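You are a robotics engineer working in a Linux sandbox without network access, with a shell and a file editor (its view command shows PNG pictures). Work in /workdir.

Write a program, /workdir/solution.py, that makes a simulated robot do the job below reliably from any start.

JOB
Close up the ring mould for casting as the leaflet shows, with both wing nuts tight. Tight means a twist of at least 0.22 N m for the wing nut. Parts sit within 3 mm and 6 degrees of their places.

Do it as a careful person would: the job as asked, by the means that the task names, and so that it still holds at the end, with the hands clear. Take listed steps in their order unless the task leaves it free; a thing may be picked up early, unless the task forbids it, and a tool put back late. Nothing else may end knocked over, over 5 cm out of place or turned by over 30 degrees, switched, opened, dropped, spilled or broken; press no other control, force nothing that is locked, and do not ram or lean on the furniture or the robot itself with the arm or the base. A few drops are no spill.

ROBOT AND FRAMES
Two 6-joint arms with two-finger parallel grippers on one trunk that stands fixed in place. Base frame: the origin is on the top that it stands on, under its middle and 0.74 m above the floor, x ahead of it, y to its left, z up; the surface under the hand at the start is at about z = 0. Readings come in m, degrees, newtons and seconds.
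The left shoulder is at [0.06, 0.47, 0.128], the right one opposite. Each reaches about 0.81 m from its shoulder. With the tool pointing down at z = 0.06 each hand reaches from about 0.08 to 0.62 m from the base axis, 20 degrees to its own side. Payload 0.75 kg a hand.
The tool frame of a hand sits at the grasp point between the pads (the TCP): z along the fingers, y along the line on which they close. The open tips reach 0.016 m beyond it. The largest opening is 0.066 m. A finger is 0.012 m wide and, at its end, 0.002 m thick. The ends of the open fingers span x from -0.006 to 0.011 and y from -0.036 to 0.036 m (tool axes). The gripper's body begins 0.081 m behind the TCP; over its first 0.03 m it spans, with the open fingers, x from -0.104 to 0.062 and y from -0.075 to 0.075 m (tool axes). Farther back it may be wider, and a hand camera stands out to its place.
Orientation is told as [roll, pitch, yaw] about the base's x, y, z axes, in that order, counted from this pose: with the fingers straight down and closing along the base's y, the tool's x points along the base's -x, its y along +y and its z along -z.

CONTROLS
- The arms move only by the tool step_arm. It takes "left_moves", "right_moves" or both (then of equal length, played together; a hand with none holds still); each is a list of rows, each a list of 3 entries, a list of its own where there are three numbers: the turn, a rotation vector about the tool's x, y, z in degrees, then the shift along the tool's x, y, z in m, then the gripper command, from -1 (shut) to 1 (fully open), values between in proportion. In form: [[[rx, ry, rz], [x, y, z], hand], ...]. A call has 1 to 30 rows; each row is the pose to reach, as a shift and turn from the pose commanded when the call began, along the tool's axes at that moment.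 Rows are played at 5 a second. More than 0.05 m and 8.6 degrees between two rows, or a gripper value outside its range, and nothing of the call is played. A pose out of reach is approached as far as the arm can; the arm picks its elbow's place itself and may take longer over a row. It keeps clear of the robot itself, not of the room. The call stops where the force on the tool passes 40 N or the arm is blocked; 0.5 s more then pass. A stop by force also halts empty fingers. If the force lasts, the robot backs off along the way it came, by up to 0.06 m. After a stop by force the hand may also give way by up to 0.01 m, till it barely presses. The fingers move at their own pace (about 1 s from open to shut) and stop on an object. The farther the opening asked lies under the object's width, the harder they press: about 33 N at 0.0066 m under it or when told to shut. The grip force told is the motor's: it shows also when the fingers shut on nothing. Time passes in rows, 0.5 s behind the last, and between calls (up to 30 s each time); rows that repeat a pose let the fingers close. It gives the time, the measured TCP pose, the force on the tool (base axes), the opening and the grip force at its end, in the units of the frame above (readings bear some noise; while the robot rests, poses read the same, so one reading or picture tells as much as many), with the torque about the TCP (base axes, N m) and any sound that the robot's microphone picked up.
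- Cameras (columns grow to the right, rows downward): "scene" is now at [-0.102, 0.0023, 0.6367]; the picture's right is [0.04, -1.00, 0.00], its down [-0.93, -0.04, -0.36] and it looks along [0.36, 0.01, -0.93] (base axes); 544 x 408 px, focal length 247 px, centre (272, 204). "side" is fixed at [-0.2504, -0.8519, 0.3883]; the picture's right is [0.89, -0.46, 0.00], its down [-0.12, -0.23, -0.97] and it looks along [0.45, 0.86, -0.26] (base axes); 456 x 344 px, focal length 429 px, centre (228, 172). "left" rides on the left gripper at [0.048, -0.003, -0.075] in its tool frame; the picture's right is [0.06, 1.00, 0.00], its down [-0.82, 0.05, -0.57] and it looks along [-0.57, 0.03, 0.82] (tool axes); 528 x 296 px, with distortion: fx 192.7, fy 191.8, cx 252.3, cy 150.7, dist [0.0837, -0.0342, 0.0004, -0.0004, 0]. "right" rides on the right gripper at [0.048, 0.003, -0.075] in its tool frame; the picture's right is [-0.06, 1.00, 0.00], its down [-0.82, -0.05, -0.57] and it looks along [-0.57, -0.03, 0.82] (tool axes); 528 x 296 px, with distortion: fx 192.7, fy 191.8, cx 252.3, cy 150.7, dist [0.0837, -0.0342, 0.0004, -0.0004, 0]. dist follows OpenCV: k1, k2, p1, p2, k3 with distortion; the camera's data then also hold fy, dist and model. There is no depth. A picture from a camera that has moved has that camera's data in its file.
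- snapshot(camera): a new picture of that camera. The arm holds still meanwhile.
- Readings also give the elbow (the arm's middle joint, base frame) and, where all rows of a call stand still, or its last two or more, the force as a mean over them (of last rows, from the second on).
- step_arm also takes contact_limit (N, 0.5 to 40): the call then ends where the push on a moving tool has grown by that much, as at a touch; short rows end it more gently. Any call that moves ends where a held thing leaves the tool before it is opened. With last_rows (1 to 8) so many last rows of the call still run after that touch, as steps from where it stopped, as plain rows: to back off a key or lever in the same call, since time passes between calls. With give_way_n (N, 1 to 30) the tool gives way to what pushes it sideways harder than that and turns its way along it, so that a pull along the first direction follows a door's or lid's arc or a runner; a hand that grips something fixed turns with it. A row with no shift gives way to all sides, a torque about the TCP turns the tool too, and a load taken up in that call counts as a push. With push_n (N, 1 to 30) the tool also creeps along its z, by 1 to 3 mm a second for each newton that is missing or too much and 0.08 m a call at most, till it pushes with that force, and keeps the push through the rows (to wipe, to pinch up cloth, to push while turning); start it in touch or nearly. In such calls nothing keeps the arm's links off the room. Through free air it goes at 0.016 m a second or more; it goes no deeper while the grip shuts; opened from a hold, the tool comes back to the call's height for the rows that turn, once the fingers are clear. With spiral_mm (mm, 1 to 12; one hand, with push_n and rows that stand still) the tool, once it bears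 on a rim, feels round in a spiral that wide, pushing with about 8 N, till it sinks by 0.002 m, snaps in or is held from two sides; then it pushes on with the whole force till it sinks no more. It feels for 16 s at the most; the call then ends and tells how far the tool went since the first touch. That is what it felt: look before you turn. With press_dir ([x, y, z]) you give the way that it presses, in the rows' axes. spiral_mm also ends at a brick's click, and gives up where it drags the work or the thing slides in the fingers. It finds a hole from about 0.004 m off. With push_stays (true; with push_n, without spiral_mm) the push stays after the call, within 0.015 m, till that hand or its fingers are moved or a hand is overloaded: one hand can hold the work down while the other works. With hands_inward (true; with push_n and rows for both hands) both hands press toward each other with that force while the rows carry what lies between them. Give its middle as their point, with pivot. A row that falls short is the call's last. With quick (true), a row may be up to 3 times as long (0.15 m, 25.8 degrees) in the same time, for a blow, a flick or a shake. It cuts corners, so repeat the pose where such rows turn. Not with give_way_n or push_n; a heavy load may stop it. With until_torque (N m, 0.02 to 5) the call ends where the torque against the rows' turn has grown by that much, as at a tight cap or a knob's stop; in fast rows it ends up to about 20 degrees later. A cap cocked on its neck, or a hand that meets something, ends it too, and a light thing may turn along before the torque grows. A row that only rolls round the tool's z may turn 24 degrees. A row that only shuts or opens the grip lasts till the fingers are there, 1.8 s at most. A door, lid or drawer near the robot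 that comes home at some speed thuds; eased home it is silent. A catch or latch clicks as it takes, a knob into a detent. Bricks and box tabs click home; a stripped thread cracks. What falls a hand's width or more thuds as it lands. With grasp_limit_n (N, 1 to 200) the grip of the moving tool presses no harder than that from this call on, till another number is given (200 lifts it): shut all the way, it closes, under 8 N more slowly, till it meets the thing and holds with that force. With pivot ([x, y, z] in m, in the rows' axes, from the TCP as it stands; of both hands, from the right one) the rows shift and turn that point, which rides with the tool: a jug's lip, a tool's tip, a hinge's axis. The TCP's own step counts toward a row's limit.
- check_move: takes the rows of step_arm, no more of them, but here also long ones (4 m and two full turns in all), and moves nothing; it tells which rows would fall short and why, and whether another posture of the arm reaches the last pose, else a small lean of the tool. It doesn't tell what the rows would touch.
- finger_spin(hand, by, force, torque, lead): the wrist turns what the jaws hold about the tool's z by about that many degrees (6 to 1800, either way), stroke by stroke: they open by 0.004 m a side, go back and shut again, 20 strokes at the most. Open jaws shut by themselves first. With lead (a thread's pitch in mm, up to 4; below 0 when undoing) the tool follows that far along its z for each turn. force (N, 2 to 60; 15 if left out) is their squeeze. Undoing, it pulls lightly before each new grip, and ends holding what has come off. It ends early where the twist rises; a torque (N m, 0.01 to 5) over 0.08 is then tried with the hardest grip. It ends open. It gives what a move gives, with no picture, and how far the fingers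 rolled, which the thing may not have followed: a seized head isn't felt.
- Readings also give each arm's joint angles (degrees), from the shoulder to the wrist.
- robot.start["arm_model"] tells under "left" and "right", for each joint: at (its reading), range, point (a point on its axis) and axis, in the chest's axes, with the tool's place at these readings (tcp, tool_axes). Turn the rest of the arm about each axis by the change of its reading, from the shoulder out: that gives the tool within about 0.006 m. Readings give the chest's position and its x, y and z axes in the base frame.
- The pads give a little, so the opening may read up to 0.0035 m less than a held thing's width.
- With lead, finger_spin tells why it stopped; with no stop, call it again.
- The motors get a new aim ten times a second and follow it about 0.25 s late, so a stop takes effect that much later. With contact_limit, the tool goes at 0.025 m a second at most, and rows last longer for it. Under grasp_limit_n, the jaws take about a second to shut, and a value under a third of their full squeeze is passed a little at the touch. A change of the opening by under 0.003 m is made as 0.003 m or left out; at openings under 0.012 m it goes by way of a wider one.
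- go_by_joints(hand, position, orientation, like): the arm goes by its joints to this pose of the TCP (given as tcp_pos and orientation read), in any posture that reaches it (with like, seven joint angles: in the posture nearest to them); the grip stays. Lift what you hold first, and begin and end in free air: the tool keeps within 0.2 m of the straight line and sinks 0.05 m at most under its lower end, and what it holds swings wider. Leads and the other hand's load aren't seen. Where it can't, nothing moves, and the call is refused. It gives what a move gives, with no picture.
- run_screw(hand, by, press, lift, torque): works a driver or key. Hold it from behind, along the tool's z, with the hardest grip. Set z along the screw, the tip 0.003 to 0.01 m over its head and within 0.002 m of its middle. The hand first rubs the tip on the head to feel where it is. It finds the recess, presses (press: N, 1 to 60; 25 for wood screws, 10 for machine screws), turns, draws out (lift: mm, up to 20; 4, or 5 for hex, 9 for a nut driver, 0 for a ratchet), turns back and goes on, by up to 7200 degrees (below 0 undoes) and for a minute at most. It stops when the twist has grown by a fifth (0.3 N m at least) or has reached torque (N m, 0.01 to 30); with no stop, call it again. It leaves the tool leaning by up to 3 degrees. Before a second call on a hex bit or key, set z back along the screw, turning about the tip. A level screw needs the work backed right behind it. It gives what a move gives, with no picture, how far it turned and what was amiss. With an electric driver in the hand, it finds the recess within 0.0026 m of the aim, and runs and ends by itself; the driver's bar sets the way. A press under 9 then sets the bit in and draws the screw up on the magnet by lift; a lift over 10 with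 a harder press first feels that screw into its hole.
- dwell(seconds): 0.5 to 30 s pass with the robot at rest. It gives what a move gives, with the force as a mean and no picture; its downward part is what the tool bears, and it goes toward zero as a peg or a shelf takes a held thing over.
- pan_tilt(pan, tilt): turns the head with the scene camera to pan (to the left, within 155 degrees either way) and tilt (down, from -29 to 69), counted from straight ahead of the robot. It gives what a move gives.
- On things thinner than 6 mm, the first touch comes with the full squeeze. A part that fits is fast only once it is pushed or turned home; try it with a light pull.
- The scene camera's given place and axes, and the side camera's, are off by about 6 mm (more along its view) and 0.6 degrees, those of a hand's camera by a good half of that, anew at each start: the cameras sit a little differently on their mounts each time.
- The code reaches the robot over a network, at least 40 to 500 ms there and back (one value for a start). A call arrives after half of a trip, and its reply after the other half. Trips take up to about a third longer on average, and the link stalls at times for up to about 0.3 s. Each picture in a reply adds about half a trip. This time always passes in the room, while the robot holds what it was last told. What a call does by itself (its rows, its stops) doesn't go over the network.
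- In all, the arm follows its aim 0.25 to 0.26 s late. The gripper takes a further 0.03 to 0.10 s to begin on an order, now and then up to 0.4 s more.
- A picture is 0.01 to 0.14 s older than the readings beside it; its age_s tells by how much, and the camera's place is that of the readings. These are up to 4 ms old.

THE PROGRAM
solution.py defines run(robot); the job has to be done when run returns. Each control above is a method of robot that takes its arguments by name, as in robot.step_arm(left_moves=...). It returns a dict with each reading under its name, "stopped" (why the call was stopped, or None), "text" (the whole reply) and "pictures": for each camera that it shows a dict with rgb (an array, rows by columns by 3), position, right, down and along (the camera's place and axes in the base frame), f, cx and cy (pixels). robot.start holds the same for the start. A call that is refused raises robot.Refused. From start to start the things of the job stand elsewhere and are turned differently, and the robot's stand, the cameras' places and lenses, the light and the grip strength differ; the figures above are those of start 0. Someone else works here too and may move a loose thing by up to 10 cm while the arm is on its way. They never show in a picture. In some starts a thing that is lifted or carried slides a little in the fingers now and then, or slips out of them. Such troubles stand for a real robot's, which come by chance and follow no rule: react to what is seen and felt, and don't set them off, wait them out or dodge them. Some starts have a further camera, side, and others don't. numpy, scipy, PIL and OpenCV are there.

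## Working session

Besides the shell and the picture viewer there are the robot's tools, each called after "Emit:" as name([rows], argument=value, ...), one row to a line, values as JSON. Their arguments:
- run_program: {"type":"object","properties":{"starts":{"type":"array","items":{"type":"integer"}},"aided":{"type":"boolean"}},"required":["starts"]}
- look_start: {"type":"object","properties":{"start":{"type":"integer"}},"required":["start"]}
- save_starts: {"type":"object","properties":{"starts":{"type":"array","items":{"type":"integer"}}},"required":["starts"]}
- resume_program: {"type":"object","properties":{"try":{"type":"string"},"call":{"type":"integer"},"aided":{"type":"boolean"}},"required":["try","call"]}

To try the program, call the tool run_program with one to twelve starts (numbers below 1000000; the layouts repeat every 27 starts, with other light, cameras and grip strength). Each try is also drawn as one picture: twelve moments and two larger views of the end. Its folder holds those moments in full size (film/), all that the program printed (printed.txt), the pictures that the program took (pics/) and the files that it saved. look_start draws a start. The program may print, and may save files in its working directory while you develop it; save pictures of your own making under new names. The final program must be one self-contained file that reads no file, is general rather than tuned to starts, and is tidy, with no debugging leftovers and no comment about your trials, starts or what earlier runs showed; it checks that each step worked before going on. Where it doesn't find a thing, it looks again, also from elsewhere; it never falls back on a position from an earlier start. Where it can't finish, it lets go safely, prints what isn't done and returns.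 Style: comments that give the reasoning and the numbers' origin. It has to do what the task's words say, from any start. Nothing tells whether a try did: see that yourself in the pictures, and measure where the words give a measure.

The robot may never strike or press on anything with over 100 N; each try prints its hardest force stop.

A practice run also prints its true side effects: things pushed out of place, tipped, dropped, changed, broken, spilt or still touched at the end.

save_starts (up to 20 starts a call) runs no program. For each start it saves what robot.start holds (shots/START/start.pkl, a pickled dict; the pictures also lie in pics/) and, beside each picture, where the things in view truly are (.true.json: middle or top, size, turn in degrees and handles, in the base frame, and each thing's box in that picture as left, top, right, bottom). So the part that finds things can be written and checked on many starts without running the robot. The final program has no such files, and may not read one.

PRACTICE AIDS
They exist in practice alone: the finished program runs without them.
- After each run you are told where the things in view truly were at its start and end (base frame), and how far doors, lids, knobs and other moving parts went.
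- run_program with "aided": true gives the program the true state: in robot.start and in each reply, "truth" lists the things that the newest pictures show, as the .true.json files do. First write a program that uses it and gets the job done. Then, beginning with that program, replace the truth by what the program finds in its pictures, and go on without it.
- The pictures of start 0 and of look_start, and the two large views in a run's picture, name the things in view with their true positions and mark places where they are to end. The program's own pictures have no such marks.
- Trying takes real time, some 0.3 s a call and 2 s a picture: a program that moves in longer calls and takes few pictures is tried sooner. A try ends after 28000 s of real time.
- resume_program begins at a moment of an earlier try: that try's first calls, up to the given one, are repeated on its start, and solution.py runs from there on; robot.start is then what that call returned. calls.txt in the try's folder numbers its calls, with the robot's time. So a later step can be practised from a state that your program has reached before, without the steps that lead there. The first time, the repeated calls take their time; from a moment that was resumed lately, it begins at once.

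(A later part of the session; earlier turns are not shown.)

```bash
cd /workdir && for f in src/*; do diff -q $f src_bak_049/$(basename $f); done; diff -ru src_bak_049 src | head -400
```

```text
Files src/60_finding.py and src_bak_049/60_finding.py differ
Files src/70_bench.py and src_bak_049/70_bench.py differ
Files src/75_planning.py and src_bak_049/75_planning.py differ
diff -ru src_bak_049/60_finding.py src/60_finding.py
--- src_bak_049/60_finding.py	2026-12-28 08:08:56.621194944 +0000
+++ src/60_finding.py	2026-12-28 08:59:28.372957311 +0000
@@ -159,15 +159,16 @@
     return fit._replace(frame=fit.frame @ thing.rest.frame)
 
 
-def outlines(kind, rest, spots, pictures):
-    """Things at these spots, rated by their edges alone in all the pictures: the best of each 4 cm square."""
+def outlines(kind, rest, spots, pictures, solids):
+    """Things at these spots and clear of the solids, rated by their edges: the best of each 4 cm square."""
     middles = spots + Thing(kind, rest.frame, rest).middle
     seen, bare = np.array([colours.sees(middles) for colours in pictures]), np.zeros(len(spots))
     for colours, shown in zip(pictures, seen):
         u, v = np.round(colours.view.pixels(middles[shown])).astype(int).T
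-        bare[shown] += cv2.dilate(colours.bare, np.ones((5, 5)))[v, u]
-    # A spot that shows as plain mat has nothing on it.
-    likely = np.flatnonzero((seen.sum(0) > 1) & (bare > 0.6 * seen.sum(0)))
+        bare[shown] += cv2.dilate(colours.tones["warm" if kind.tone == "warm" else "any"], np.ones((5, 5)))[v, u]
+    # A spot that shows as plain mat has nothing on it, and brass shows as such on any ground.
+    is_free = np.min([solid.distance(middles) for solid in solids], 0) > 2 * MM
+    likely = np.flatnonzero(is_free & (seen.sum(0) > 1) & (bare > 0.6 * seen.sum(0)))
     squares = np.round(spots[likely] / 0.04)
     for square in np.unique(squares, axis=0):
         here, things = likely[(squares == square).all(1)], []
@@ -180,10 +181,32 @@
                     edges = rest.shape.seen_from(carry(inverse(frames[len(here) // 2]), camera[:3, 3]))
                     marks[shown] += colours.view.rate(inverse(camera) @ frames[shown], edges, 2)
             marks /= seen[:, here].sum(0) + 1  # what few pictures show counts less
+            marks[clearance(frames, kind.pith, solids, MM) < 0] = -1
             things.append(Thing(kind, frames[marks.argmax()], rest, marks.max()))
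         yield max(things, key=lambda thing: thing.mark)
 
 
+def settled(thing, pictures, doubt, spreads):
+    """The thing in the pose, level or not, that fits its edges best in the pictures, marked by the share that fit.
+
+    `doubt` is the covariance of the twist of its spot; the search narrows down in three steps of these spreads.
+    """
+    shape, spot = thing.rest.shape.moved(thing.rest.frame), thing.spot
+    views = [colours.view for colours in pictures if colours.sees(thing.middle[None])[0]]
+    if not views:
+        return Thing(thing.kind, thing.frame, thing.rest, 0.0)
+
+    def sights():
+        return [(view, view.camera, shape.seen_from(carry(inverse(spot), view.camera[:3, 3]))) for view in views]
+
+    for scale, spread in zip((1, 0.5, 0.25), spreads):
+        trials = trials_near(spot, scale ** 2 * doubt, 3000)
+        spot = trials[np.argmax(sum(view.rate(inverse(camera) @ trials, edges, spread)
+                                    for view, camera, edges in sights()))]
+    spot, _, share = refine(sights(), spot, spot, doubt / 6, np.r_[spreads[0] - 1:1:-1, 2, 2])
+    return Thing(thing.kind, spot @ thing.rest.frame, thing.rest, share)
+
+
 def propped(kind, place, pictures):
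     """Fits of a large part near this place that need not lie level, since it may have come down on something."""
     rest, span = kind.rests[0], around(0.21, 0.015)
@@ -196,17 +219,8 @@
             seen = inverse(colours.view.camera) @ frames[likely]
             marks[likely] += tone[likely] / 2 + colours.view.rate(seen, kind.shape.edges[::2], 6)
 
-    def sights(frame):
-        return [(view, view.camera, kind.shape.seen_from(carry(inverse(frame), view.camera[:3, 3]))) for view in views]
-
     for _ in range(5):
         frame = frames[marks.argmax()]
         # The next start has to differ from this one by 4 cm, or by as much at 10 cm from its middle.
         marks[norm((frames - frame)[:, :3, [0, 3]] * [0.1, 1], axis=(1, 2)) < 0.04] = -np.inf
-        if views := [colours.view for colours in pictures if colours.sees(frame[None, :3, 3])[0]]:
-            for scale, spread in ((1, 6), (0.5, 4), (0.25, 2)):
-                trials = trials_near(frame, scale ** 2 * leeway(8, 6, 12, 15), 3000)
-                frame = trials[np.argmax(sum(view.rate(inverse(camera) @ trials, edges, spread)
-                                             for view, camera, edges in sights(frame)))]
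-            frame, _, share = refine(sights(frame), frame, frame, leeway(3, 3, 5, 5), (5, 4, 3, 2, 2))
-            yield Thing(kind, frame, rest, share)
+        yield settled(Thing(kind, frame), pictures, leeway(8, 6, 12, 15), (6, 4, 2))
diff -ru src_bak_049/70_bench.py src/70_bench.py
--- src_bak_049/70_bench.py	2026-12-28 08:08:56.621215677 +0000
+++ src/70_bench.py	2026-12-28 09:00:10.783223360 +0000
@@ -129,12 +129,17 @@
         self.loose = self.earlier = [thing for thing in things if thing.kind in PARTS]
         return True
 
+    def posture(self, arm, x, y, z, yaw, pitch):
+        """The tool's pose for a row of POSTURES."""
+        side = np.sign(arm.chain.shoulder[1])
+        return hand_pose(self.mould[:3, 3] + np.array([x, y * side, z]) * MM, yaw * side, pitch)
+
     def calibrate(self, arm):
         """Lets the arm see the mould from postures that tell its joints' errors apart."""
-        side, views = np.sign(arm.chain.shoulder[1]), []
-        for x, y, z, yaw, pitch in POSTURES:
+        views = []
+        for posture in POSTURES:
             if len(arm.sightings) < 4:
-                self.go(arm, hand_pose(self.mould[:3, 3] + np.array([x, y * side, z]) * MM, yaw * side, pitch))
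+                self.go(arm, self.posture(arm, *posture))
                 views.append(self.sight_mould(arm))
         if len(arm.sightings) < 3:
             raise Hitch(f"the {arm.side} hand's camera doesn't make out the mould")
@@ -204,20 +209,14 @@
         self.lost = self.missing()
 
     def strays(self, kind):
-        """Where the survey's pictures show the edges of such a part, the likeliest first.
+        """Where the survey's pictures show the edges of such a part on the table, the likeliest first.
 
-        The colours tell a part from the mat only. One that was dropped may lie on the mould, or be
-        seen against the robot's post or the floor.
+        The colours tell a part from the mat only. One that was dropped may be seen against the
+        robot's post or the floor.
         """
         solids = self.fixtures() + solids_of([thing for thing in self.loose if thing.mark > SURE])
         spots = lattice(np.arange(AREA[0, 0], 0.5, 3 * MM), np.arange(*AREA[:, 1], 3 * MM), [0.0])
-        on_mould = LOWER_HALF.solids[0].moved(self.mould).distance(spots + 0.01 * Z) < 0
-        spots[on_mould, 2] = self.mould[2, 3] + (0 if self.wanted()[UPPER_HALF] else PLATE)
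-        things = []
-        for rest in kind.rests:
-            middles = spots + Thing(kind, rest.frame, rest).middle
-            is_free = np.min([solid.distance(middles) for solid in solids], 0) > 2 * MM
-            things += outlines(kind, rest, spots[is_free], self.pictures)
+        things = [thing for rest in kind.rests for thing in outlines(kind, rest, spots, self.pictures, solids)]
 
         def best_first(things, cost):
             return sorted(things, key=lambda thing: cost * norm(thing.middle - self.last_place) - thing.mark)
@@ -228,6 +227,22 @@
                                   for colours in self.pictures if colours.sees(thing.middle[None])[0]])
         return best_first([thing for thing in things if thing.mark > 0.5], 1)
 
+    def strays_on_mould(self, kind):
+        """Where new pictures show such a part astray on the mould, the likeliest first."""
+        arm, pictures, solids = self.carrier, [], self.fixtures()
+        arm.opening = WIDEST
+        for posture in POSTURES[1:5]:
+            self.go(arm, self.posture(arm, *posture))
+            pictures.append(Colours(self.sight_mould(arm), solids))
+        top = 0 if self.wanted()[UPPER_HALF] else PLATE
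+        spots = carry(self.mould, lattice(around(54 * MM, 2 * MM), around(96 * MM, 2 * MM), [top]))
+        things = [thing for rest in kind.rests for thing in outlines(kind, rest, spots, pictures, solids)]
+        # A core may have tipped into a cavity. Given such leeway, the mould's own lines would pass for a steel part.
+        doubt = leeway(10, 6, 2, 2) if kind is CORE else leeway(0.1, 6, 2, 0.5)
+        things = [settled(thing, pictures, doubt, (3, 2, 1)) for thing in sorted(things, key=lambda t: -t.mark)[:6]]
+        return sorted((thing for thing in things if thing.mark > 0.55 and not any(map(thing.overlaps, self.fitted))),
+                      key=lambda thing: -thing.mark)
+
     def dropped_half(self):
         """The upper half as the survey's pictures show it, or None. Large as it is, it may have landed on something."""
         pictures = [Colours(colours.view, solids_of(self.others)) for colours in self.pictures
diff -ru src_bak_049/75_planning.py src/75_planning.py
--- src_bak_049/75_planning.py	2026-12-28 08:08:56.621256219 +0000
+++ src/75_planning.py	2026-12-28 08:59:28.375095249 +0000
@@ -135,7 +135,7 @@
         return None
 
     def candidates(self, kind):
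-        """The parts of this kind that are worth going for. If none shows on the mat, the likeliest stray."""
+        """The parts of this kind that are worth going for: those that show on the mat, or the likeliest stray."""
         def is_new(thing):
             return not any(thing.is_much_like(other) for other in self.refuted)
 
@@ -143,13 +143,18 @@
             self.loose = [other for other in self.loose if other.kind is not kind] + [half]
             return [half]
         things = [thing for thing in self.loose if thing.kind is kind and (thing.mark > SURE or is_new(thing))]
-        if things:
-            return things
-        for thing in filter(is_new, self.strays(kind)):
-            if self.plan([thing], places_at(self.free_spots(kind)[:4], thing.rest)):
-                self.loose = [other for other in self.loose if other.mark > SURE or not other.overlaps(thing)] + [thing]
-                return [thing]
-        raise Hitch(f"no {kind.name} was found")
+        is_short = sum(thing.mark > SURE for thing in things) < self.wanted()[kind]
+        # One that has been dropped on the mould may cover a seat, so it goes before those on the table.
+        searches = [self.strays_on_mould] * bool(is_short and self.carrier and kind is not UPPER_HALF)
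+        for search in searches + [self.strays] * (not things):
+            for thing in filter(is_new, search(kind)):
+                if self.plan([thing], places_at(self.free_spots(kind)[:4], thing.rest)):
+                    self.loose = [other for other in self.loose if other.mark > SURE or not other.overlaps(thing)]
+                    self.loose.append(thing)
+                    return [thing]
+        if not things:
+            raise Hitch(f"no {kind.name} was found")
+        return things
 
     def choose(self, kind, seats):
         """The next move that brings a part of this kind nearer to one of these seats."""
```

```bash
cd /workdir && cat src/00_head.py src/70_bench.py src/75_planning.py
```

```text
"""Closes up the ring mould as its leaflet shows, and draws both wing nuts tight.

The order is: two dowel pins, four slot cores, the upper half, the pouring bush, two washers, two wing nuts.

- The arms' readings are off by millimetres and degrees, which is more than the seats forgive. So each
  arm learns its own errors from its pictures of the bolted lower half, and adds one before each fit.
- The parts are found by their colours on the mat, and placed by their edges in a close picture.
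- For each part, the arm and the grip are chosen that have room both where it lies and at its seat.
  If there are none, the part is first put down where there is room, or a neighbour is moved.
- A grip is checked by the fingers' opening, a fit by the depth reached and by a picture, a started
  thread by a light pull, a tight nut by its twist and its height.
- After a hitch (a part has been moved, has slipped or doesn't go in) it is looked for and taken anew.
"""

import itertools
from typing import NamedTuple

import cv2
import numpy as np
from numpy.linalg import norm
from scipy.linalg import block_diag
from scipy.ndimage import distance_transform_edt, gaussian_filter1d
from scipy.spatial.transform import Rotation


# ---------------------------------------------------------------- the bench


class Hitch(Exception):
    """Something didn't work as planned."""


GROUND = lattice(np.arange(-0.08, 0.5, 0.025), np.arange(-0.55, 0.58, 0.025), [0.015])  # where a part may lie
POST_FOOT = Shape(POST, [circle(0, 0, z, 50, 40) for z in (0, 40)])
# For calibrating the left arm, and mirrored the right: the TCP from the mould (mm), yaw and pitch. Two are spare.
POSTURES = [(40, 200, 120, -90, -15), (40, 30, 130, -20, 10), (20, 0, 100, 70, 0), (0, 50, 80, -90, 0),
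            (0, 100, 110, -45, 0), (30, -20, 100, 20, -10)]
SURE = 0.7  # the mark of a part that needs no second look


def shown_ground(view, camera, hiders):
    """How well (0 to 0.9) the view's lens would show a part at each place of GROUND from this pose."""
    points = carry(inverse(camera), GROUND)
    worth = np.clip((0.42 - norm(points, axis=1)) / 0.14, 0, 0.9) * (points[:, 2] > 0.05)
    for step in (X, Y, -X, -Y):
        worth *= view.shows(view.project(points + 0.018 * step))
    shown = np.flatnonzero(worth)
    for solid in hiders:
        worth[shown[solid.hides(GROUND[shown], camera[:3, 3], 5 * MM)]] = 0
    return worth


def near(place, reach):
    """For each place of GROUND a weight that falls off with the distance from this place."""
    return np.exp(-0.5 * (norm(GROUND[:, :2] - place[:2], axis=1) / reach) ** 2)


class Bench:
    """What is known of the table, and the moves and looks that keep it known. One arm works at a time."""

    def __init__(self, robot):
        self.robot = robot
        self.arms = [Arm(robot, side) for side in ("right", "left")]
        self.mould = None
        self.others, self.loose, self.fitted = [], [], []
        self.held, self.carrier = None, None  # a thing whose pose is in the frame of a tool, and that tool's arm
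        self.pictures, self.guesses, self.earlier = [], [], []
        self.vantages = []
        self.last_place = np.zeros(3)  # where to look first for something that is missing
        self.lost = 0  # how many parts the last survey left unaccounted for

    # ---- moving

    def fixtures(self):
        lower_half = [] if self.mould is None else LOWER_HALF.moved(self.mould).solids
        return POST + FEET + lower_half + solids_of(self.others + self.fitted)

    def obstacles(self, but=None):
        return self.fixtures() + solids_of([thing for thing in self.loose if thing is not but])

    def outline(self, arm):
        """Points on the arm's hand and on what it holds, in the tool's frame."""
        points = hand_points(max(arm.opening, arm.width))
        if self.held and arm is self.carrier:
            points = np.vstack([points, carry(self.held.frame, self.held.kind.skin)])
        return points

    def travel(self, arm, goal, droop=0.0):
        """Takes the hand there through free air, which it is even if its load hangs lower by `droop`."""
        points = self.outline(arm)
        path = route(arm, arm.angles, goal, np.vstack([points, points + droop * Z]) if droop else points,
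                     self.obstacles())
        if path is None:
            raise Hitch(f"the {arm.side} arm has no free way")
        if arm.follow(path):
            arm.take_aim()
            raise Hitch(f"the {arm.side} arm was stopped on its way")
        if arm.adrift or norm(arm.tool[:3, 3] - goal[:3, 3]) > 6 * MM:
            arm.take_aim()
            arm.move(goal)

    def park(self, arm):
        goal = hand_pose(arm.chain.shoulder * [1, 1, 0] + [0.2, 0, 0.25])
        if norm(arm.tool[:3, 3] - goal[:3, 3]) > 0.03:
            self.travel(arm, goal)

    def go(self, arm, goal, droop=0.0):
        for other in self.arms:
            if other is not arm:
                self.park(other)
        self.travel(arm, goal, droop)

    # ---- getting ready

    def get_ready(self):
        for arm in self.arms:
            # Nothing is known of the table yet, so the hand is drawn toward its shoulder before it swings.
            arm.take_aim()
            foot = arm.chain.shoulder * [1, 1, 0]
            out = arm.tool[:3, 3] * [1, 1, 0] - foot
            yaw = np.degrees(np.arctan2(out[1], out[0]))
            arm.move(hand_pose(foot + 0.22 * out / norm(out) + 0.25 * Z, yaw), rest=0)
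            self.park(arm)
        if not any(self.overview(pan) for pan in (0, 20, -20)):
            raise Hitch("the mould's lower half wasn't found")
        self.last_place = self.mould[:3, 3]
        for arm in self.arms:
            self.calibrate(arm)

    def overview(self, pan):
        """Finds the lower half and the other large things in a picture from the head."""
        self.robot.pan_tilt(pan=pan, tilt=69)
        view = View(self.robot.snapshot(camera="scene")["pictures"]["scene"])
        # The camera's given pose is off by a centimetre on the table; the foot of its own post shows by how much.
        trials = [shift(x, y) for x, y in lattice(around(0.03, 0.002), around(0.03, 0.002))]
        post = locate(view, view.camera, POST_FOOT, np.eye(4), leeway(0.01, 0.01, 10, 0.1), trials, spread=1)
        if post.share > 0.45:
            view.camera = inverse(post.frame) @ view.camera
        # The lower half is bolted down square to the robot, where both arms reach it.
        ahead = shift(0.18, 0, MOULD_TOP)
        trials = [shift(x, y) @ ahead @ turn(Z, yaw) for x, y, yaw in lattice(*[around(0.1, 0.004)] * 2, around(3, 3))]
        fit = locate(view, view.camera, LOWER_HALF, ahead, leeway(0.01, 2, 50, 0.1), trials, spread=1)
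        if fit.share < 0.4:
            return False
        self.mould, self.others = fit.frame, []
        colours = Colours(view, self.fixtures() + [s for arm in self.arms for s in arm_solids(arm, True)], fine=1.0)
        wanted = {kind: kind.count for kind in OTHERS + [UPPER_HALF]}
        things = best_of([thing for kind in wanted for thing in colours.guesses(kind)], wanted)
        for thing in things:
            thing.frame = close_fit(view, thing, leeway(0.01, 3, 8, 0.1)).frame
        self.others = [thing for thing in things if thing.kind in OTHERS]
        self.loose = self.earlier = [thing for thing in things if thing.kind in PARTS]
        return True

    def posture(self, arm, x, y, z, yaw, pitch):
        """The tool's pose for a row of POSTURES."""
        side = np.sign(arm.chain.shoulder[1])
        return hand_pose(self.mould[:3, 3] + np.array([x, y * side, z]) * MM, yaw * side, pitch)

    def calibrate(self, arm):
        """Lets the arm see the mould from postures that tell its joints' errors apart."""
        views = []
        for posture in POSTURES:
            if len(arm.sightings) < 4:
                self.go(arm, self.posture(arm, *posture))
                views.append(self.sight_mould(arm))
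        if len(arm.sightings) < 3:
            raise Hitch(f"the {arm.side} hand's camera doesn't make out the mould")
        for view in views:
            view.camera = arm.links(view.angles)[-1] @ arm.lens
            self.take_in(arm, view)
        tools = np.array([hand_pose((x, y, 0.17), yaw)
                          for x, y, yaw in lattice(np.arange(0, 0.37, 0.06), around(0.54, 0.06), range(0, 360, 45))])
        solids = self.fixtures()
        usable = comfort(arm, tools, tools, WIDEST, solids + GUARDED) > -2.6
        usable &= norm(tools[:, :2, 3] - arm.chain.shoulder[:2], axis=1) > 0.18
        self.vantages += [(arm, tool, shown_ground(views[0], tool @ arm.lens, solids)) for tool in tools[usable]]

    # ---- looking

    def sight_mould(self, arm):
        """Takes a picture, and corrects the arm's idea of its place by where the mould shows in it."""
        view = arm.look()
        halves = sum((thing.kind.shape for thing in self.fitted if thing.kind is UPPER_HALF), LOWER_HALF)
        hiders = solids_of([thing for thing in self.fitted if thing.kind is not UPPER_HALF])
        if self.held:
            hiders += [solid.moved(arm.tool) for solid in self.held.solids]
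        doubt, is_new = arm.doubt_at(view, self.mould), len(arm.sightings) < 2
        trials = trials_near(self.mould, 2 * doubt, 5000 if is_new else 500)
        fit = locate(view, view.camera, halves, self.mould, doubt, trials, spread=3 if is_new else 2, hiders=hiders)
        if fit.share > 0.5:
            arm.learn(view, self.mould, fit)
        return view

    def wanted(self):
        """How many of each part ought to lie on the table."""
        return {kind: kind.count - sum(thing.kind is kind for thing in self.fitted) for kind in PARTS}

    def look_afresh(self):
        """Forgets the pictures, since things may have been moved. What they showed still counts a little."""
        self.pictures, self.guesses, self.earlier = [], [], self.loose

    def take_in(self, arm, view):
        """Brings the list of loose parts up to date with a hand's picture."""
        robot = [solid for other in self.arms for solid in arm_solids(other, other is not arm)]
        colours, wanted = Colours(view, self.fixtures() + robot), self.wanted()
        self.pictures.append(colours)
        fresh = [thing for kind in PARTS if wanted[kind] for thing in colours.guesses(kind)]
        self.guesses = distinct(weighed(thing, self.pictures, self.loose, 0.3, 0.25) for thing in self.guesses + fresh)
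        known = [weighed(thing, self.pictures, self.loose, thing.mark, 0.5) for thing in self.earlier]
        self.loose = best_of(self.guesses + known, wanted)

    def missing(self):
        return sum(self.wanted().values()) - sum(thing.mark > SURE for thing in self.loose)

    def survey(self, kind):
        """Looks over the table till the parts are accounted for. One that stays lost waits for its kind's turn."""
        need = 0.05 + near(self.last_place, 0.15)
        for colours in self.pictures:
            need *= 1 - 0.7 * shown_ground(colours.view, colours.view.camera, self.fixtures())
        for _ in range(16):
            if self.missing() <= self.lost and any(thing.kind is kind and thing.mark > SURE for thing in self.loose):
                break
            unsure = sum(near(thing.middle, 0.02) for thing in self.loose if thing.mark <= SURE)
            # A vantage near a hand counts a little more, which saves ways.
            arm, tool, worth = max(self.vantages, key=lambda v: v[2] @ (need * (1 + 10 * unsure))
                                   / (1 + norm(v[1][:3, 3] - v[0].tool[:3, 3])))
            need *= 1 - worth
            arm.opening = WIDEST
            self.go(arm, tool)
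            self.take_in(arm, arm.look())
        self.lost = self.missing()

    def strays(self, kind):
        """Where the survey's pictures show the edges of such a part on the table, the likeliest first.

        The colours tell a part from the mat only. One that was dropped may be seen against the
        robot's post or the floor.
        """
        solids = self.fixtures() + solids_of([thing for thing in self.loose if thing.mark > SURE])
        spots = lattice(np.arange(AREA[0, 0], 0.5, 3 * MM), np.arange(*AREA[:, 1], 3 * MM), [0.0])
        things = [thing for rest in kind.rests for thing in outlines(kind, rest, spots, self.pictures, solids)]

        def best_first(things, cost):
            return sorted(things, key=lambda thing: cost * norm(thing.middle - self.last_place) - thing.mark)

        things = best_first(things, 0.3)[:12]
        for thing in things:
            thing.mark = np.mean([close_fit(colours.view, thing, leeway(0.05, 5, 2, 0.3), colours.hiders).share
                                  for colours in self.pictures if colours.sees(thing.middle[None])[0]])
        return best_first([thing for thing in things if thing.mark > 0.5], 1)

    def strays_on_mould(self, kind):
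        """Where new pictures show such a part astray on the mould, the likeliest first."""
        arm, pictures, solids = self.carrier, [], self.fixtures()
        arm.opening = WIDEST
        for posture in POSTURES[1:5]:
            self.go(arm, self.posture(arm, *posture))
            pictures.append(Colours(self.sight_mould(arm), solids))
        top = 0 if self.wanted()[UPPER_HALF] else PLATE
        spots = carry(self.mould, lattice(around(54 * MM, 2 * MM), around(96 * MM, 2 * MM), [top]))
        things = [thing for rest in kind.rests for thing in outlines(kind, rest, spots, pictures, solids)]
        # A core may have tipped into a cavity. Given such leeway, the mould's own lines would pass for a steel part.
        doubt = leeway(10, 6, 2, 2) if kind is CORE else leeway(0.1, 6, 2, 0.5)
        things = [settled(thing, pictures, doubt, (3, 2, 1)) for thing in sorted(things, key=lambda t: -t.mark)[:6]]
        return sorted((thing for thing in things if thing.mark > 0.55 and not any(map(thing.overlaps, self.fitted))),
                      key=lambda thing: -thing.mark)

    def dropped_half(self):
        """The upper half as the survey's pictures show it, or None. Large as it is, it may have landed on something."""
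        pictures = [Colours(colours.view, solids_of(self.others)) for colours in self.pictures
                    if norm(colours.view.camera[:2, 3] - self.last_place[:2]) < 0.3]
        # The lower half has much the same outline.
        lower_half = LOWER_HALF.solids[0].moved(self.mould)
        things = [thing for thing in propped(UPPER_HALF, self.last_place, pictures)
                  if thing.mark > 0.6 and lower_half.distance(thing.frame[:3, 3]) > 0]
        return max(things, key=lambda thing: thing.mark, default=None)


# ---------------------------------------------------------------- which hand takes what, and how


class Seat(NamedTuple):
    frame: np.ndarray  # of the part when it is home
    depth: float  # how far above that it meets the seat's rim; 0 for a place on the table


class Plan(NamedTuple):
    mark: float
    arm: Arm
    grip: Grip
    opening: float
    thing: Thing
    like: np.ndarray  # which of the thing's like poses the grip is counted in
    seat: Seat


BACK = shift(z=-45 * MM)  # from a grip to where the hand looks at it; the tips then clear the tallest part
LIFT = shift(z=40 * MM)  # a part that has been gripped is raised so far, over its neighbours
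HOVER = 15 * MM  # a carried part halts so far above its seat's rim
RELEASE = 8 * MM  # the fingers open by so much to let go
SPOTS = lattice(np.arange(0.02, 0.37, 0.02), around(0.34, 0.02))  # where a part may be put down


def off_the_table(tools):
    """The tool poses, raised by up to 2 mm where the finger tips would scrape the table."""
    raised = np.array(tools)
    raised[:, 2, 3] += np.clip(0.5 * MM - lowest(raised, hand_points(10 * MM)), 0, 2 * MM)
    return raised


def places_at(spots, rest):
    """The ways to turn a part that has this rest at these spots on the table."""
    return [Seat(spot @ turn(Z, yaw) @ rest.frame, 0) for spot in spots for yaw in range(0, 360, 30)]


def best_seat(arm, hold, width, seats, solids):
    """The seat at which a hand that holds a part so has the most room, and its mark."""
    # A part that is to lie on its side may as well lie on the opposite one.
    seats = seats + [seat._replace(frame=seat.frame @ turn(Z, 180)) for seat in seats if seat.frame[2, 2] < 0.9]
    tools = np.array([shift(z=2 * MM) @ seat.frame @ inverse(hold) for seat in seats])
    lifts = np.array([shift(z=seat.depth + HOVER) for seat in seats])
    marks = comfort(arm, tools, lifts @ tools, width + RELEASE, solids + GUARDED)
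    return seats[marks.argmax()], marks.max()


class Planner(Bench):
    """Chooses the arm and the grip that suit both the place where a part lies and the one where it goes."""

    def __init__(self, robot):
        super().__init__(robot)
        self.failed = []  # arm and tool pose of each grip that went wrong since the last part was fitted
        self.refuted = []  # and the things that a close look didn't bear out
        self.guarded = GUARDED  # what a hand keeps out of when it takes a part

    def grip_marks(self, arm, tools, opening, thing):
        """How good each tool pose is for taking the thing."""
        return comfort(arm, tools, tools @ BACK, opening, self.obstacles(thing) + self.guarded)

    def has_failed(self, arm, tools):
        """For each tool pose, whether this arm has just failed within 20 mm and 20 degrees of it."""
        failed = np.zeros(len(tools), bool)
        for tool in (tool for other, tool in self.failed if other is arm):
            gaps = np.array([gap_between(tool, other) for other in tools])
            failed |= (norm(gaps[:, :3], axis=1) < np.radians(20)) & (norm(gaps[:, 3:], axis=1) < 0.02)
        return failed

    def plan(self, things, seats):
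        """The arm, the grip, the thing and the seat that leave the most room, or None."""
        kind, best = things[0].kind, None
        around_seats = self.obstacles(things[0] if len(things) == 1 else None)
        ways = [grip for grip in kind.grips if grip.seats or not seats[0].depth]
        for grip, arm in itertools.product(ways, self.arms):
            if best and best.mark > -4.5 - grip.cost:  # no pair of poses is more comfortable than that
                break
            seat, seat_mark = best_seat(arm, inverse(grip.tool), grip.width, seats, around_seats)
            if seat_mark == -np.inf:
                continue
            # Fingers that open wide forgive more, but need more room.
            for thing, (play, cost) in itertools.product(things, ((14 * MM, 0), (8 * MM, 2))):
                tools = off_the_table(thing.frame @ kind.likes @ grip.tool)
                picks = self.grip_marks(arm, tools, grip.width + play, thing)
                picks[self.has_failed(arm, tools)] = -np.inf
                mark = picks.max() + seat_mark - grip.cost - cost
                if mark > (best.mark if best else -np.inf):
                    best = Plan(mark, arm, grip, grip.width + play, thing, kind.likes[picks.argmax()], seat)
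        return best

    def has_way(self, plan):
        """Whether the plan's hand can carry its part to the seat; the head's post may be in the way."""
        arm, tool, thing = plan.arm, plan.grip.tool, plan.thing
        points = np.vstack([hand_points(plan.grip.width), carry(inverse(tool), thing.kind.skin)])
        start, goal = LIFT @ thing.frame @ plan.like @ tool, shift(z=plan.seat.depth + HOVER) @ plan.seat.frame @ tool
        return route(arm, arm.solve(start), goal, points, self.obstacles(thing)) is not None

    def free_spots(self, kind, but=None):
        """Places on the table that have room for such a part and for the fingers, the best first."""
        spots = np.array([shift(x, y) for x, y in SPOTS])
        room = clearance(spots, np.zeros((1, 3)), self.obstacles(but), 1.0) - kind.rests[0].size / 2
        # More than 45 mm is of no use; near the mould both arms reach best.
        marks = np.minimum(room, 0.045) - 0.1 * norm(SPOTS - self.mould[:2, 3], axis=1)
        chosen = []
        for index in np.argsort(-marks):
            if room[index] > 0.02 and all(norm(spots[index] - other) > 0.05 for other in chosen):
                chosen.append(spots[index])
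        return chosen[:12]

    def stopover(self, thing, seats):
        """A plan that puts the thing down where a hand can take it on to a seat, or None. It is the best of four."""
        kind, found = thing.kind, []
        for spot, rest in itertools.product(self.free_spots(kind, thing), dict.fromkeys([kind.rests[0], thing.rest])):
            places = places_at([spot], rest)
            if len(found) == 4 or not self.plan([thing], places):
                continue
            onward = [self.plan([Thing(kind, place.frame, rest)], seats) for place in places]
            marks = np.array([plan.mark if plan else -np.inf for plan in onward])
            places = [place for place, mark in zip(places, marks) if mark > marks.max() - 2]
            if places and (plan := self.plan([thing], places)) and self.has_way(plan):
                found.append(plan._replace(mark=plan.mark + marks.max()))
        return max(found, key=lambda plan: plan.mark, default=None)

    def clearing(self, thing):
        """A plan that takes away a neighbour that crowds the thing, or else takes the thing to open ground; or None."""
        def gap(other):
            return min(solid.distance(thing.middle) for solid in other.solids)

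        crowd = sorted((other for other in self.loose if other is not thing and gap(other) < 0.07), key=gap)
        for other in crowd + [thing]:
            spots = [spot for spot in self.free_spots(other.kind) if norm(spot[:3, 3] - thing.middle) > 0.1]
            if spots and (plan := self.plan([other], places_at(spots[:4], other.rest))) and self.has_way(plan):
                return plan
        return None

    def candidates(self, kind):
        """The parts of this kind that are worth going for: those that show on the mat, or the likeliest stray."""
        def is_new(thing):
            return not any(thing.is_much_like(other) for other in self.refuted)

        if kind is UPPER_HALF and self.pictures and (half := self.dropped_half()):
            self.loose = [other for other in self.loose if other.kind is not kind] + [half]
            return [half]
        things = [thing for thing in self.loose if thing.kind is kind and (thing.mark > SURE or is_new(thing))]
        is_short = sum(thing.mark > SURE for thing in things) < self.wanted()[kind]
        # One that has been dropped on the mould may cover a seat, so it goes before those on the table.
        searches = [self.strays_on_mould] * bool(is_short and self.carrier and kind is not UPPER_HALF)
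        for search in searches + [self.strays] * (not things):
            for thing in filter(is_new, search(kind)):
                if self.plan([thing], places_at(self.free_spots(kind)[:4], thing.rest)):
                    self.loose = [other for other in self.loose if other.mark > SURE or not other.overlaps(thing)]
                    self.loose.append(thing)
                    return [thing]
        if not things:
            raise Hitch(f"no {kind.name} was found")
        return things

    def choose(self, kind, seats):
        """The next move that brings a part of this kind nearer to one of these seats."""
        things = self.candidates(kind)
        spun = [seat._replace(frame=seat.frame @ spin) for seat in seats for spin in kind.spins]
        # The guard's reach is only roughly known, so a part that lies within it is still tried for at last.
        for guarded in (GUARDED, []):
            self.guarded = guarded
            plans = itertools.chain([self.plan(things, spun)], (self.stopover(thing, spun) for thing in things),
                                    map(self.clearing, things))
            if plan := next(filter(None, plans), None):
                return plan
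        self.failed = []  # with no other way left, those grips get another chance
        raise Hitch(f"no hand can take a {kind.name} to its seat")
```

```bash
cd /workdir && cat src/80_job.py src/90_run.py
```

```text
# ---------------------------------------------------------------- taking parts to their seats


class Step(NamedTuple):
    kind: Kind
    places: list  # on the mould (mm)
    rim: float  # the height of the part's foot above the lower half's top face as it meets the seat (mm)
    home: float  # and when it is home
    proof: float  # a close picture's score lies above this with the part in the seat, and below it without


# The leaflet's order. A nut counts as home when it stands on the first turn of its thread.
STEPS = [Step(PIN, DOWEL_HOLES, 0, -12, 0.42),
         Step(CORE, POCKETS, -2.7, -12, 0.85),
         Step(UPPER_HALF, [(0, 0)], 24.5, 0, 0.85),
         Step(BUSH, [(0, 0)], 34, 20, 0.85),
         Step(WASHER, STUDS, 24.5, 13, 0.85),
         Step(NUT, STUDS, 26.5, 24, 0.6)]
STEP_OF = {step.kind: step for step in STEPS}

HEAVY_DROOP = 12 * MM  # the upper half's 7 N bend the arm by 5 mm, and it may slide as far again in the fingers
STROKE = (-90, 90)  # the last joint's angles before and after half a turn of a nut
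STUD_TOP = Shape([], [circle(0, 0, 24.6, 2.95, 24)])  # the flat end inside its chamfer
# The seats' chamfers catch a part from 1 to 1.5 mm off, so these aims cover twice that.
AIMS = [shift(x * MM, y * MM) for x, y in ((0, 0), (0, 0), (1.3, 0), (-1.3, 0), (0, 1.3), (0, -1.3))]


def between_pads(hold, pivot, slide):
    """Covariance of the twist of a held part that may have pivoted (degrees) and slid (mm) between the pads."""
    across = adjoint(inverse(hold) @ PAD)
    return across @ np.diag(np.r_[np.radians([0.6, pivot, 0.6]), np.array([slide, 0.25, slide]) * MM] ** 2) @ across.T


class Fitter(Planner):
    """Picks parts up and puts them down, and checks each move by its readings and pictures."""

    # ---- picking up

    def find_again(self, arm, thing):
        """The thing as a close picture shows it, which also shows whether its neighbours are still the same."""
        def fit_to(guess):
            spin = 4 if len(guess.rest.yaws) > 1 else 0.01
            doubt = leeway(0.05, spin, 3, 0.3) if guess.lies_level else leeway(1.5, 2, 3, 2)
            return close_fit(view, guess, doubt + arm.doubt_at(view, guess.spot), self.obstacles())

        view = arm.look()
        self.look_afresh()
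        self.take_in(arm, view)
        again = next(filter(thing.is_much_like, self.loose), None) if thing.lies_level else None
        self.loose = [other for other in self.loose if other is not again and not other.overlaps(thing)]
        fit = fit_to(again or thing)
        if fit.share < 0.55:  # a kind's rests may be much alike in colour, but not in their edges
            rivals = [(fit_to(guess), guess.rest) for guess in self.guesses
                      if guess.kind is thing.kind and guess.overlaps(thing)]
            rival, rest = max([(fit, thing.rest), *rivals], key=lambda pair: pair[0].share)
            if rival.share > max(0.6, fit.share + 0.2):
                spot = rival.frame @ inverse(rest.frame)
                self.loose.append(Thing(thing.kind, shift(*spot[:2, 3]) @ turn(Z, heading(spot)) @ rest.frame, rest))
                raise Hitch(f"the {thing.kind.name} lies otherwise than it seemed")
        # Where the colours don't bear it out, the edges have to be beyond doubt.
        if fit.share < (0.4 if again else 0.65):
            self.refuted.append(thing)
            raise Hitch(f"the {thing.kind.name} isn't where it was")
        # Of the poses that look the same, the one that the plan was made for.
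        frame = min(fit.frame @ thing.kind.likes, key=lambda frame: norm(gap_between(thing.frame, frame)[:3]))
        self.loose.append(Thing(thing.kind, frame, thing.rest, (again or thing).mark))
        return self.loose[-1]

    def reach_in(self, arm, tool):
        """Brings the open fingers to their grip in short steps, and tells whether nothing stood in their way."""
        for back in (30, 22, 14, 7, 0):
            goal = tool @ shift(z=-back * MM)
            stopped = arm.move(goal, 0.006, rest=1)
            if stopped or (goal[:3, 3] - arm.tool[:3, 3]) @ tool[:3, 2] > 4 * MM:
                return False
        return True

    def pick(self, plan):
        arm, kind = plan.arm, plan.thing.kind
        self.last_place = plan.thing.middle
        arm.opening = plan.opening
        planned = plan.thing.frame @ plan.like @ plan.grip.tool
        try:
            self.go(arm, planned @ BACK)
        except Hitch:
            self.failed.append((arm, planned))
            raise
        thing = self.find_again(arm, plan.thing)
        # The picture shows where the thing is; that it lies level is better known than seen.
        spot = thing.frame @ plan.like
        lying = plan.thing.frame @ plan.like
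        level = nudged(lying, gap_between(lying, spot) * [0, 0, 1, 1, 1, 0])
        tools = off_the_table([level @ plan.grip.tool])
        if self.grip_marks(arm, tools, plan.opening, thing)[0] == -np.inf:
            self.failed.append((arm, tools[0]))
            raise Hitch(f"there is no room for the fingers at the {kind.name}")
        tool = spot @ inverse(level) @ tools[0]
        # The pads give, so that the opening reads up to 3.5 mm less than the part's width.
        gripped = self.reach_in(arm, tool) and -4 * MM < arm.set_opening(0) - plan.grip.width < 2 * MM
        self.loose.remove(thing)
        self.look_afresh()
        if not gripped:
            arm.set_opening(plan.opening)
            arm.move(tool @ BACK, 0.01)
            self.failed.append((arm, tool))
            raise Hitch(f"the fingers missed the {kind.name}")
        # The fingers have pushed the part to their middle.
        hold = inverse(arm.tool) @ spot
        hold[1, 3] -= carry(hold @ plan.grip.tool, PAD[:3, 3])[1]
        self.held, self.carrier = Thing(kind, hold), arm
        self.note_hold(arm, MM if thing.rest is kind.rests[0] else 3 * MM)  # the ends of a fallen part show poorly
        arm.move(LIFT @ arm.tool, 0.01)
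        self.check_hold(arm)

    def check_hold(self, arm):
        """Fingers that are told to shut close on nothing once the part has left them."""
        if arm.reply["stopped"]:
            arm.take_aim()
            arm.set_opening(0)
        if arm.width < 3 * MM:
            kind, self.held, self.last_place = self.held.kind, None, arm.tool[:3, 3]
            raise Hitch(f"the {kind.name} slipped out of the fingers")

    def slid_holds(self, arm, view, way, slides):
        """The held part's poses in the hand had it slid so far this way (base axes), and how each fits the picture."""
        kind, hold = self.held.kind, self.held.frame
        holds = inverse(arm.tool) @ np.array([pose(slide * way) for slide in slides]) @ arm.tool @ hold
        return holds, view.rate(inverse(arm.lens) @ holds, kind.shape.seen_from(carry(inverse(hold), arm.lens[:3, 3])))

    def note_hold(self, arm, doubt):
        """Looks at the gripped part before it is lifted.

        One picture can't tell a shift along the pads from a shift in height. Now the height is known,
        so the picture settles the former; whatever changes later is the latter.
        """
        way, slides = np.cross(arm.tool[:3, 1], Z), around(8 * MM, 0.25 * MM)
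        holds, marks = self.slid_holds(arm, arm.look(), way / norm(way), slides)
        self.held.frame = holds[np.argmax(marks - 0.025 * (slides / doubt) ** 2)]

    def measure_slide(self, arm, view):
        """Corrects the held part's pose in the hand if its weight, or a thread, has drawn it down."""
        slides = np.arange(-1, 12.1, 0.25) * MM
        holds, marks = self.slid_holds(arm, view, -Z, slides)
        # The light on the chamfers changes, which passes for a slide of a millimetre or two.
        far = slides > 2.4 * MM
        if marks[far].max() > marks[slides < 1.1 * MM].max() + 0.05:
            self.held.frame = holds[far][marks[far].argmax()]

    def measure_tilt(self, arm, view):
        """Corrects the held part's pose if it sits askew in the hand. Only the two largest parts show that."""
        kind, hold = self.held.kind, self.held.frame

        def fit_within(pivot, slide, count, **options):
            doubt = between_pads(hold, pivot, slide)
            return locate(view, arm.lens, kind.shape, hold, doubt, trials_near(hold, doubt, count), **options)

        if kind is UPPER_HALF:
            fit = fit_within(1.5, 0.7, 200)
            if fit.share < 0.5:  # its low edge may then hang among the cores, so it is lifted clear first
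                arm.move(LIFT @ arm.tool, 0.01, free=False)
                raise Hitch("the upper half has swung round in the fingers")
            self.held.frame = fit.frame
        elif kind is BUSH:  # its few edges are believed only where they leave no doubt
            close, free = fit_within(0.5, 0.3, 50, spread=1, keep=5), fit_within(4, 1.5, 1500, spread=1, keep=5)
            if free.share >= max(0.9, close.share + 0.2):
                self.held.frame = free.frame

    # ---- putting down

    def above(self, seat, height):
        """The tool's pose that has the held part so high above its seat."""
        return shift(z=height) @ seat.frame @ inverse(self.held.frame)

    def offset(self, arm, seat):
        """From the seat to the held part's foot."""
        return (arm.tool @ self.held.frame)[:3, 3] - seat.frame[:3, 3]

    def aim_at_stud(self, arm, seat):
        """The seat moved to where the stud shows. The upper half, which the arm goes by now, has play on its pins."""
        self.go(arm, self.above(seat, seat.depth + 0.05))
        view = self.sight_mould(arm)
        stud = pose([*seat.frame[:2, 3], self.mould[2, 3]])
        trials = [shift(x, y) @ stud for x, y in lattice(*[around(1.2 * MM, 0.2 * MM)] * 2)]
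        fit = locate(view, view.camera, STUD_TOP, stud, leeway(0.01, 0.01, 0.6, 0.01), trials, spread=1,
                     hiders=[solid.moved(arm.tool) for solid in self.held.solids])
        gap = fit.frame[:2, 3] - stud[:2, 3]
        return seat._replace(frame=shift(*gap) @ seat.frame) if fit.share > 0.55 and norm(gap) < 1.6 * MM else seat

    def line_up(self, arm, seat):
        """Brings the part down to just above the rim. The joints trail the same in steps of the same way."""
        for attempt in range(3):
            for height in (HOVER / MM, 9, 5, 2)[not attempt:]:
                arm.move(self.above(seat, seat.depth + height * MM), 0.004, rest=1)
            miss = norm(self.offset(arm, seat)[:2])
            if miss < 0.8 * MM:
                return
            if miss > 3 * MM and attempt < 2:  # more than friction accounts for
                arm.take_aim()

    def lower(self, arm, seat):
        """Lets the part sink in small steps, and tells whether it got home.

        The arm is a spring of about 2 N a mm, and parts slide in the fingers from 10 N on: so the
        command never gets more than 4.5 mm ahead. A part on its seat's rim is at least 7 mm above home.
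        """
        for height in np.linspace(seat.depth, -1.5 * MM, int(seat.depth / (2 * MM)) + 2):
            arm.sink(self.above(seat, height), free=False)
            self.check_hold(arm)
            if self.offset(arm, seat)[2] - height > 2.5 * MM:
                break
        return self.offset(arm, seat)[2] < 4.5 * MM

    def insert(self, arm, seat):
        """Gets the held part home, aiming a little to each side in turn if the rim stops it. Returns its place."""
        for attempt, aim in enumerate(AIMS):
            self.check_hold(arm)
            view = self.sight_mould(arm)
            if not attempt:  # later on, a part that the rim has tilted would pass for one that has slid
                self.measure_slide(arm, view)
            self.measure_tilt(arm, view)
            aimed = seat._replace(frame=aim @ seat.frame)
            self.line_up(arm, aimed)
            if self.lower(arm, aimed) and (self.held.kind is not NUT or self.start_thread(arm, aimed)):
                return seat._replace(frame=pose(seat.frame[:3, 3]) @ turn(Z, heading(arm.tool @ self.held.frame)))
            arm.move(self.above(seat, seat.depth + HOVER), 0.004, free=False)
        raise Hitch(f"the {self.held.kind.name} doesn't go into its seat")

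    def start_thread(self, arm, seat):
        """Gives the nut half a turn, and tells whether the thread then holds it against a light pull."""
        arm.roll(180, until_torque=0.3)
        rolled = arm.tool
        arm.move(shift(z=5 * MM) @ rolled, free=False)
        pull = -arm.reads("contact_force")[2]
        self.check_hold(arm)
        self.measure_slide(arm, arm.look())
        # Lifting a free nut reads as 3 N, the joints' friction; a started one slides in the fingers from 10 N on.
        holds = pull > 7 and self.offset(arm, seat)[2] < 2.5 * MM
        if holds:
            arm.move(rolled, free=False)
        return holds

    def let_go(self, arm):
        arm.move(arm.tool, rest=1, free=False)  # takes the strain out of the arm, which would jerk the part
        arm.set_opening(min(arm.width + RELEASE, WIDEST))
        self.held = None
        arm.move(arm.tool @ BACK, 0.008)

    def fit(self, arm, seat):
        """Puts the held part into its seat on the mould."""
        kind = self.held.kind
        if kind is WASHER:
            seat = self.aim_at_stud(arm, seat)
        if kind is NUT:  # any turn will do for it, so the wrist takes the one from which it can roll on
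            spin = heading(rolled_to(arm, self.above(seat, 0), STROKE[0]) @ self.held.frame)
            seat = seat._replace(frame=pose(seat.frame[:3, 3]) @ turn(Z, spin))
        droop = HEAVY_DROOP if kind is UPPER_HALF else 0.0
        self.go(arm, self.above(seat, seat.depth + HOVER + droop), droop)
        try:
            home = self.insert(arm, seat)
        except Hitch:
            if self.held:
                raise
            home = seat  # it has slipped out right here, and may well have dropped in
        self.let_go(arm)
        self.last_place, self.failed, self.refuted = seat.frame[:3, 3], [], []
        self.fitted.append(Thing(kind, home.frame if kind is NUT else seat.frame))
        if not self.check_seat(arm, self.fitted[-1]):
            self.fitted.pop()
            raise Hitch(f"the {kind.name} doesn't show in its seat")

    def set_down(self, arm, seat):
        """Puts the held part on the table."""
        kind = self.held.kind
        self.go(arm, self.above(seat, HOVER))
        self.check_hold(arm)
        self.measure_slide(arm, arm.look())
        self.line_up(arm, seat)
        self.lower(arm, seat)
        self.let_go(arm)
        self.loose.append(at_rest(kind, seat.frame))
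        self.look_afresh()

    def fit_of(self, arm, thing, doubt):
        """How a fitted part shows in a new picture."""
        view = self.sight_mould(arm)
        hiders = LOWER_HALF.moved(self.mould).solids + solids_of([other for other in self.fitted if other is not thing])
        return locate(view, view.camera, thing.kind.shape, thing.frame, doubt, trials_near(thing.frame, doubt, 200),
                      spread=1, hiders=hiders)

    def check_seat(self, arm, thing):
        """Whether the part shows in its seat, if need be from another side."""
        for spin in (0, 70, -70):
            if spin:
                arm.opening = WIDEST
                self.go(arm, rolled_to(arm, hand_pose(thing.middle + 0.07 * Z), spin))
            fit = self.fit_of(arm, thing, leeway(0.5, 4 if thing.kind is NUT else 1, 0.5, 0.7))
            if fit.share + fit.mark > STEP_OF[thing.kind].proof:
                return True
        return False


def run(robot):
    job = Job(robot)
    for stage in (job.work, job.clear_away):
        try:
            stage()
        except (Hitch, robot.Refused) as trouble:
            print(f"Stopped: {trouble}.")
    left = job.not_done()
    print(f"Not done: {', '.join(left)}." if left else "The mould is closed and both wing nuts are tight.")
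```

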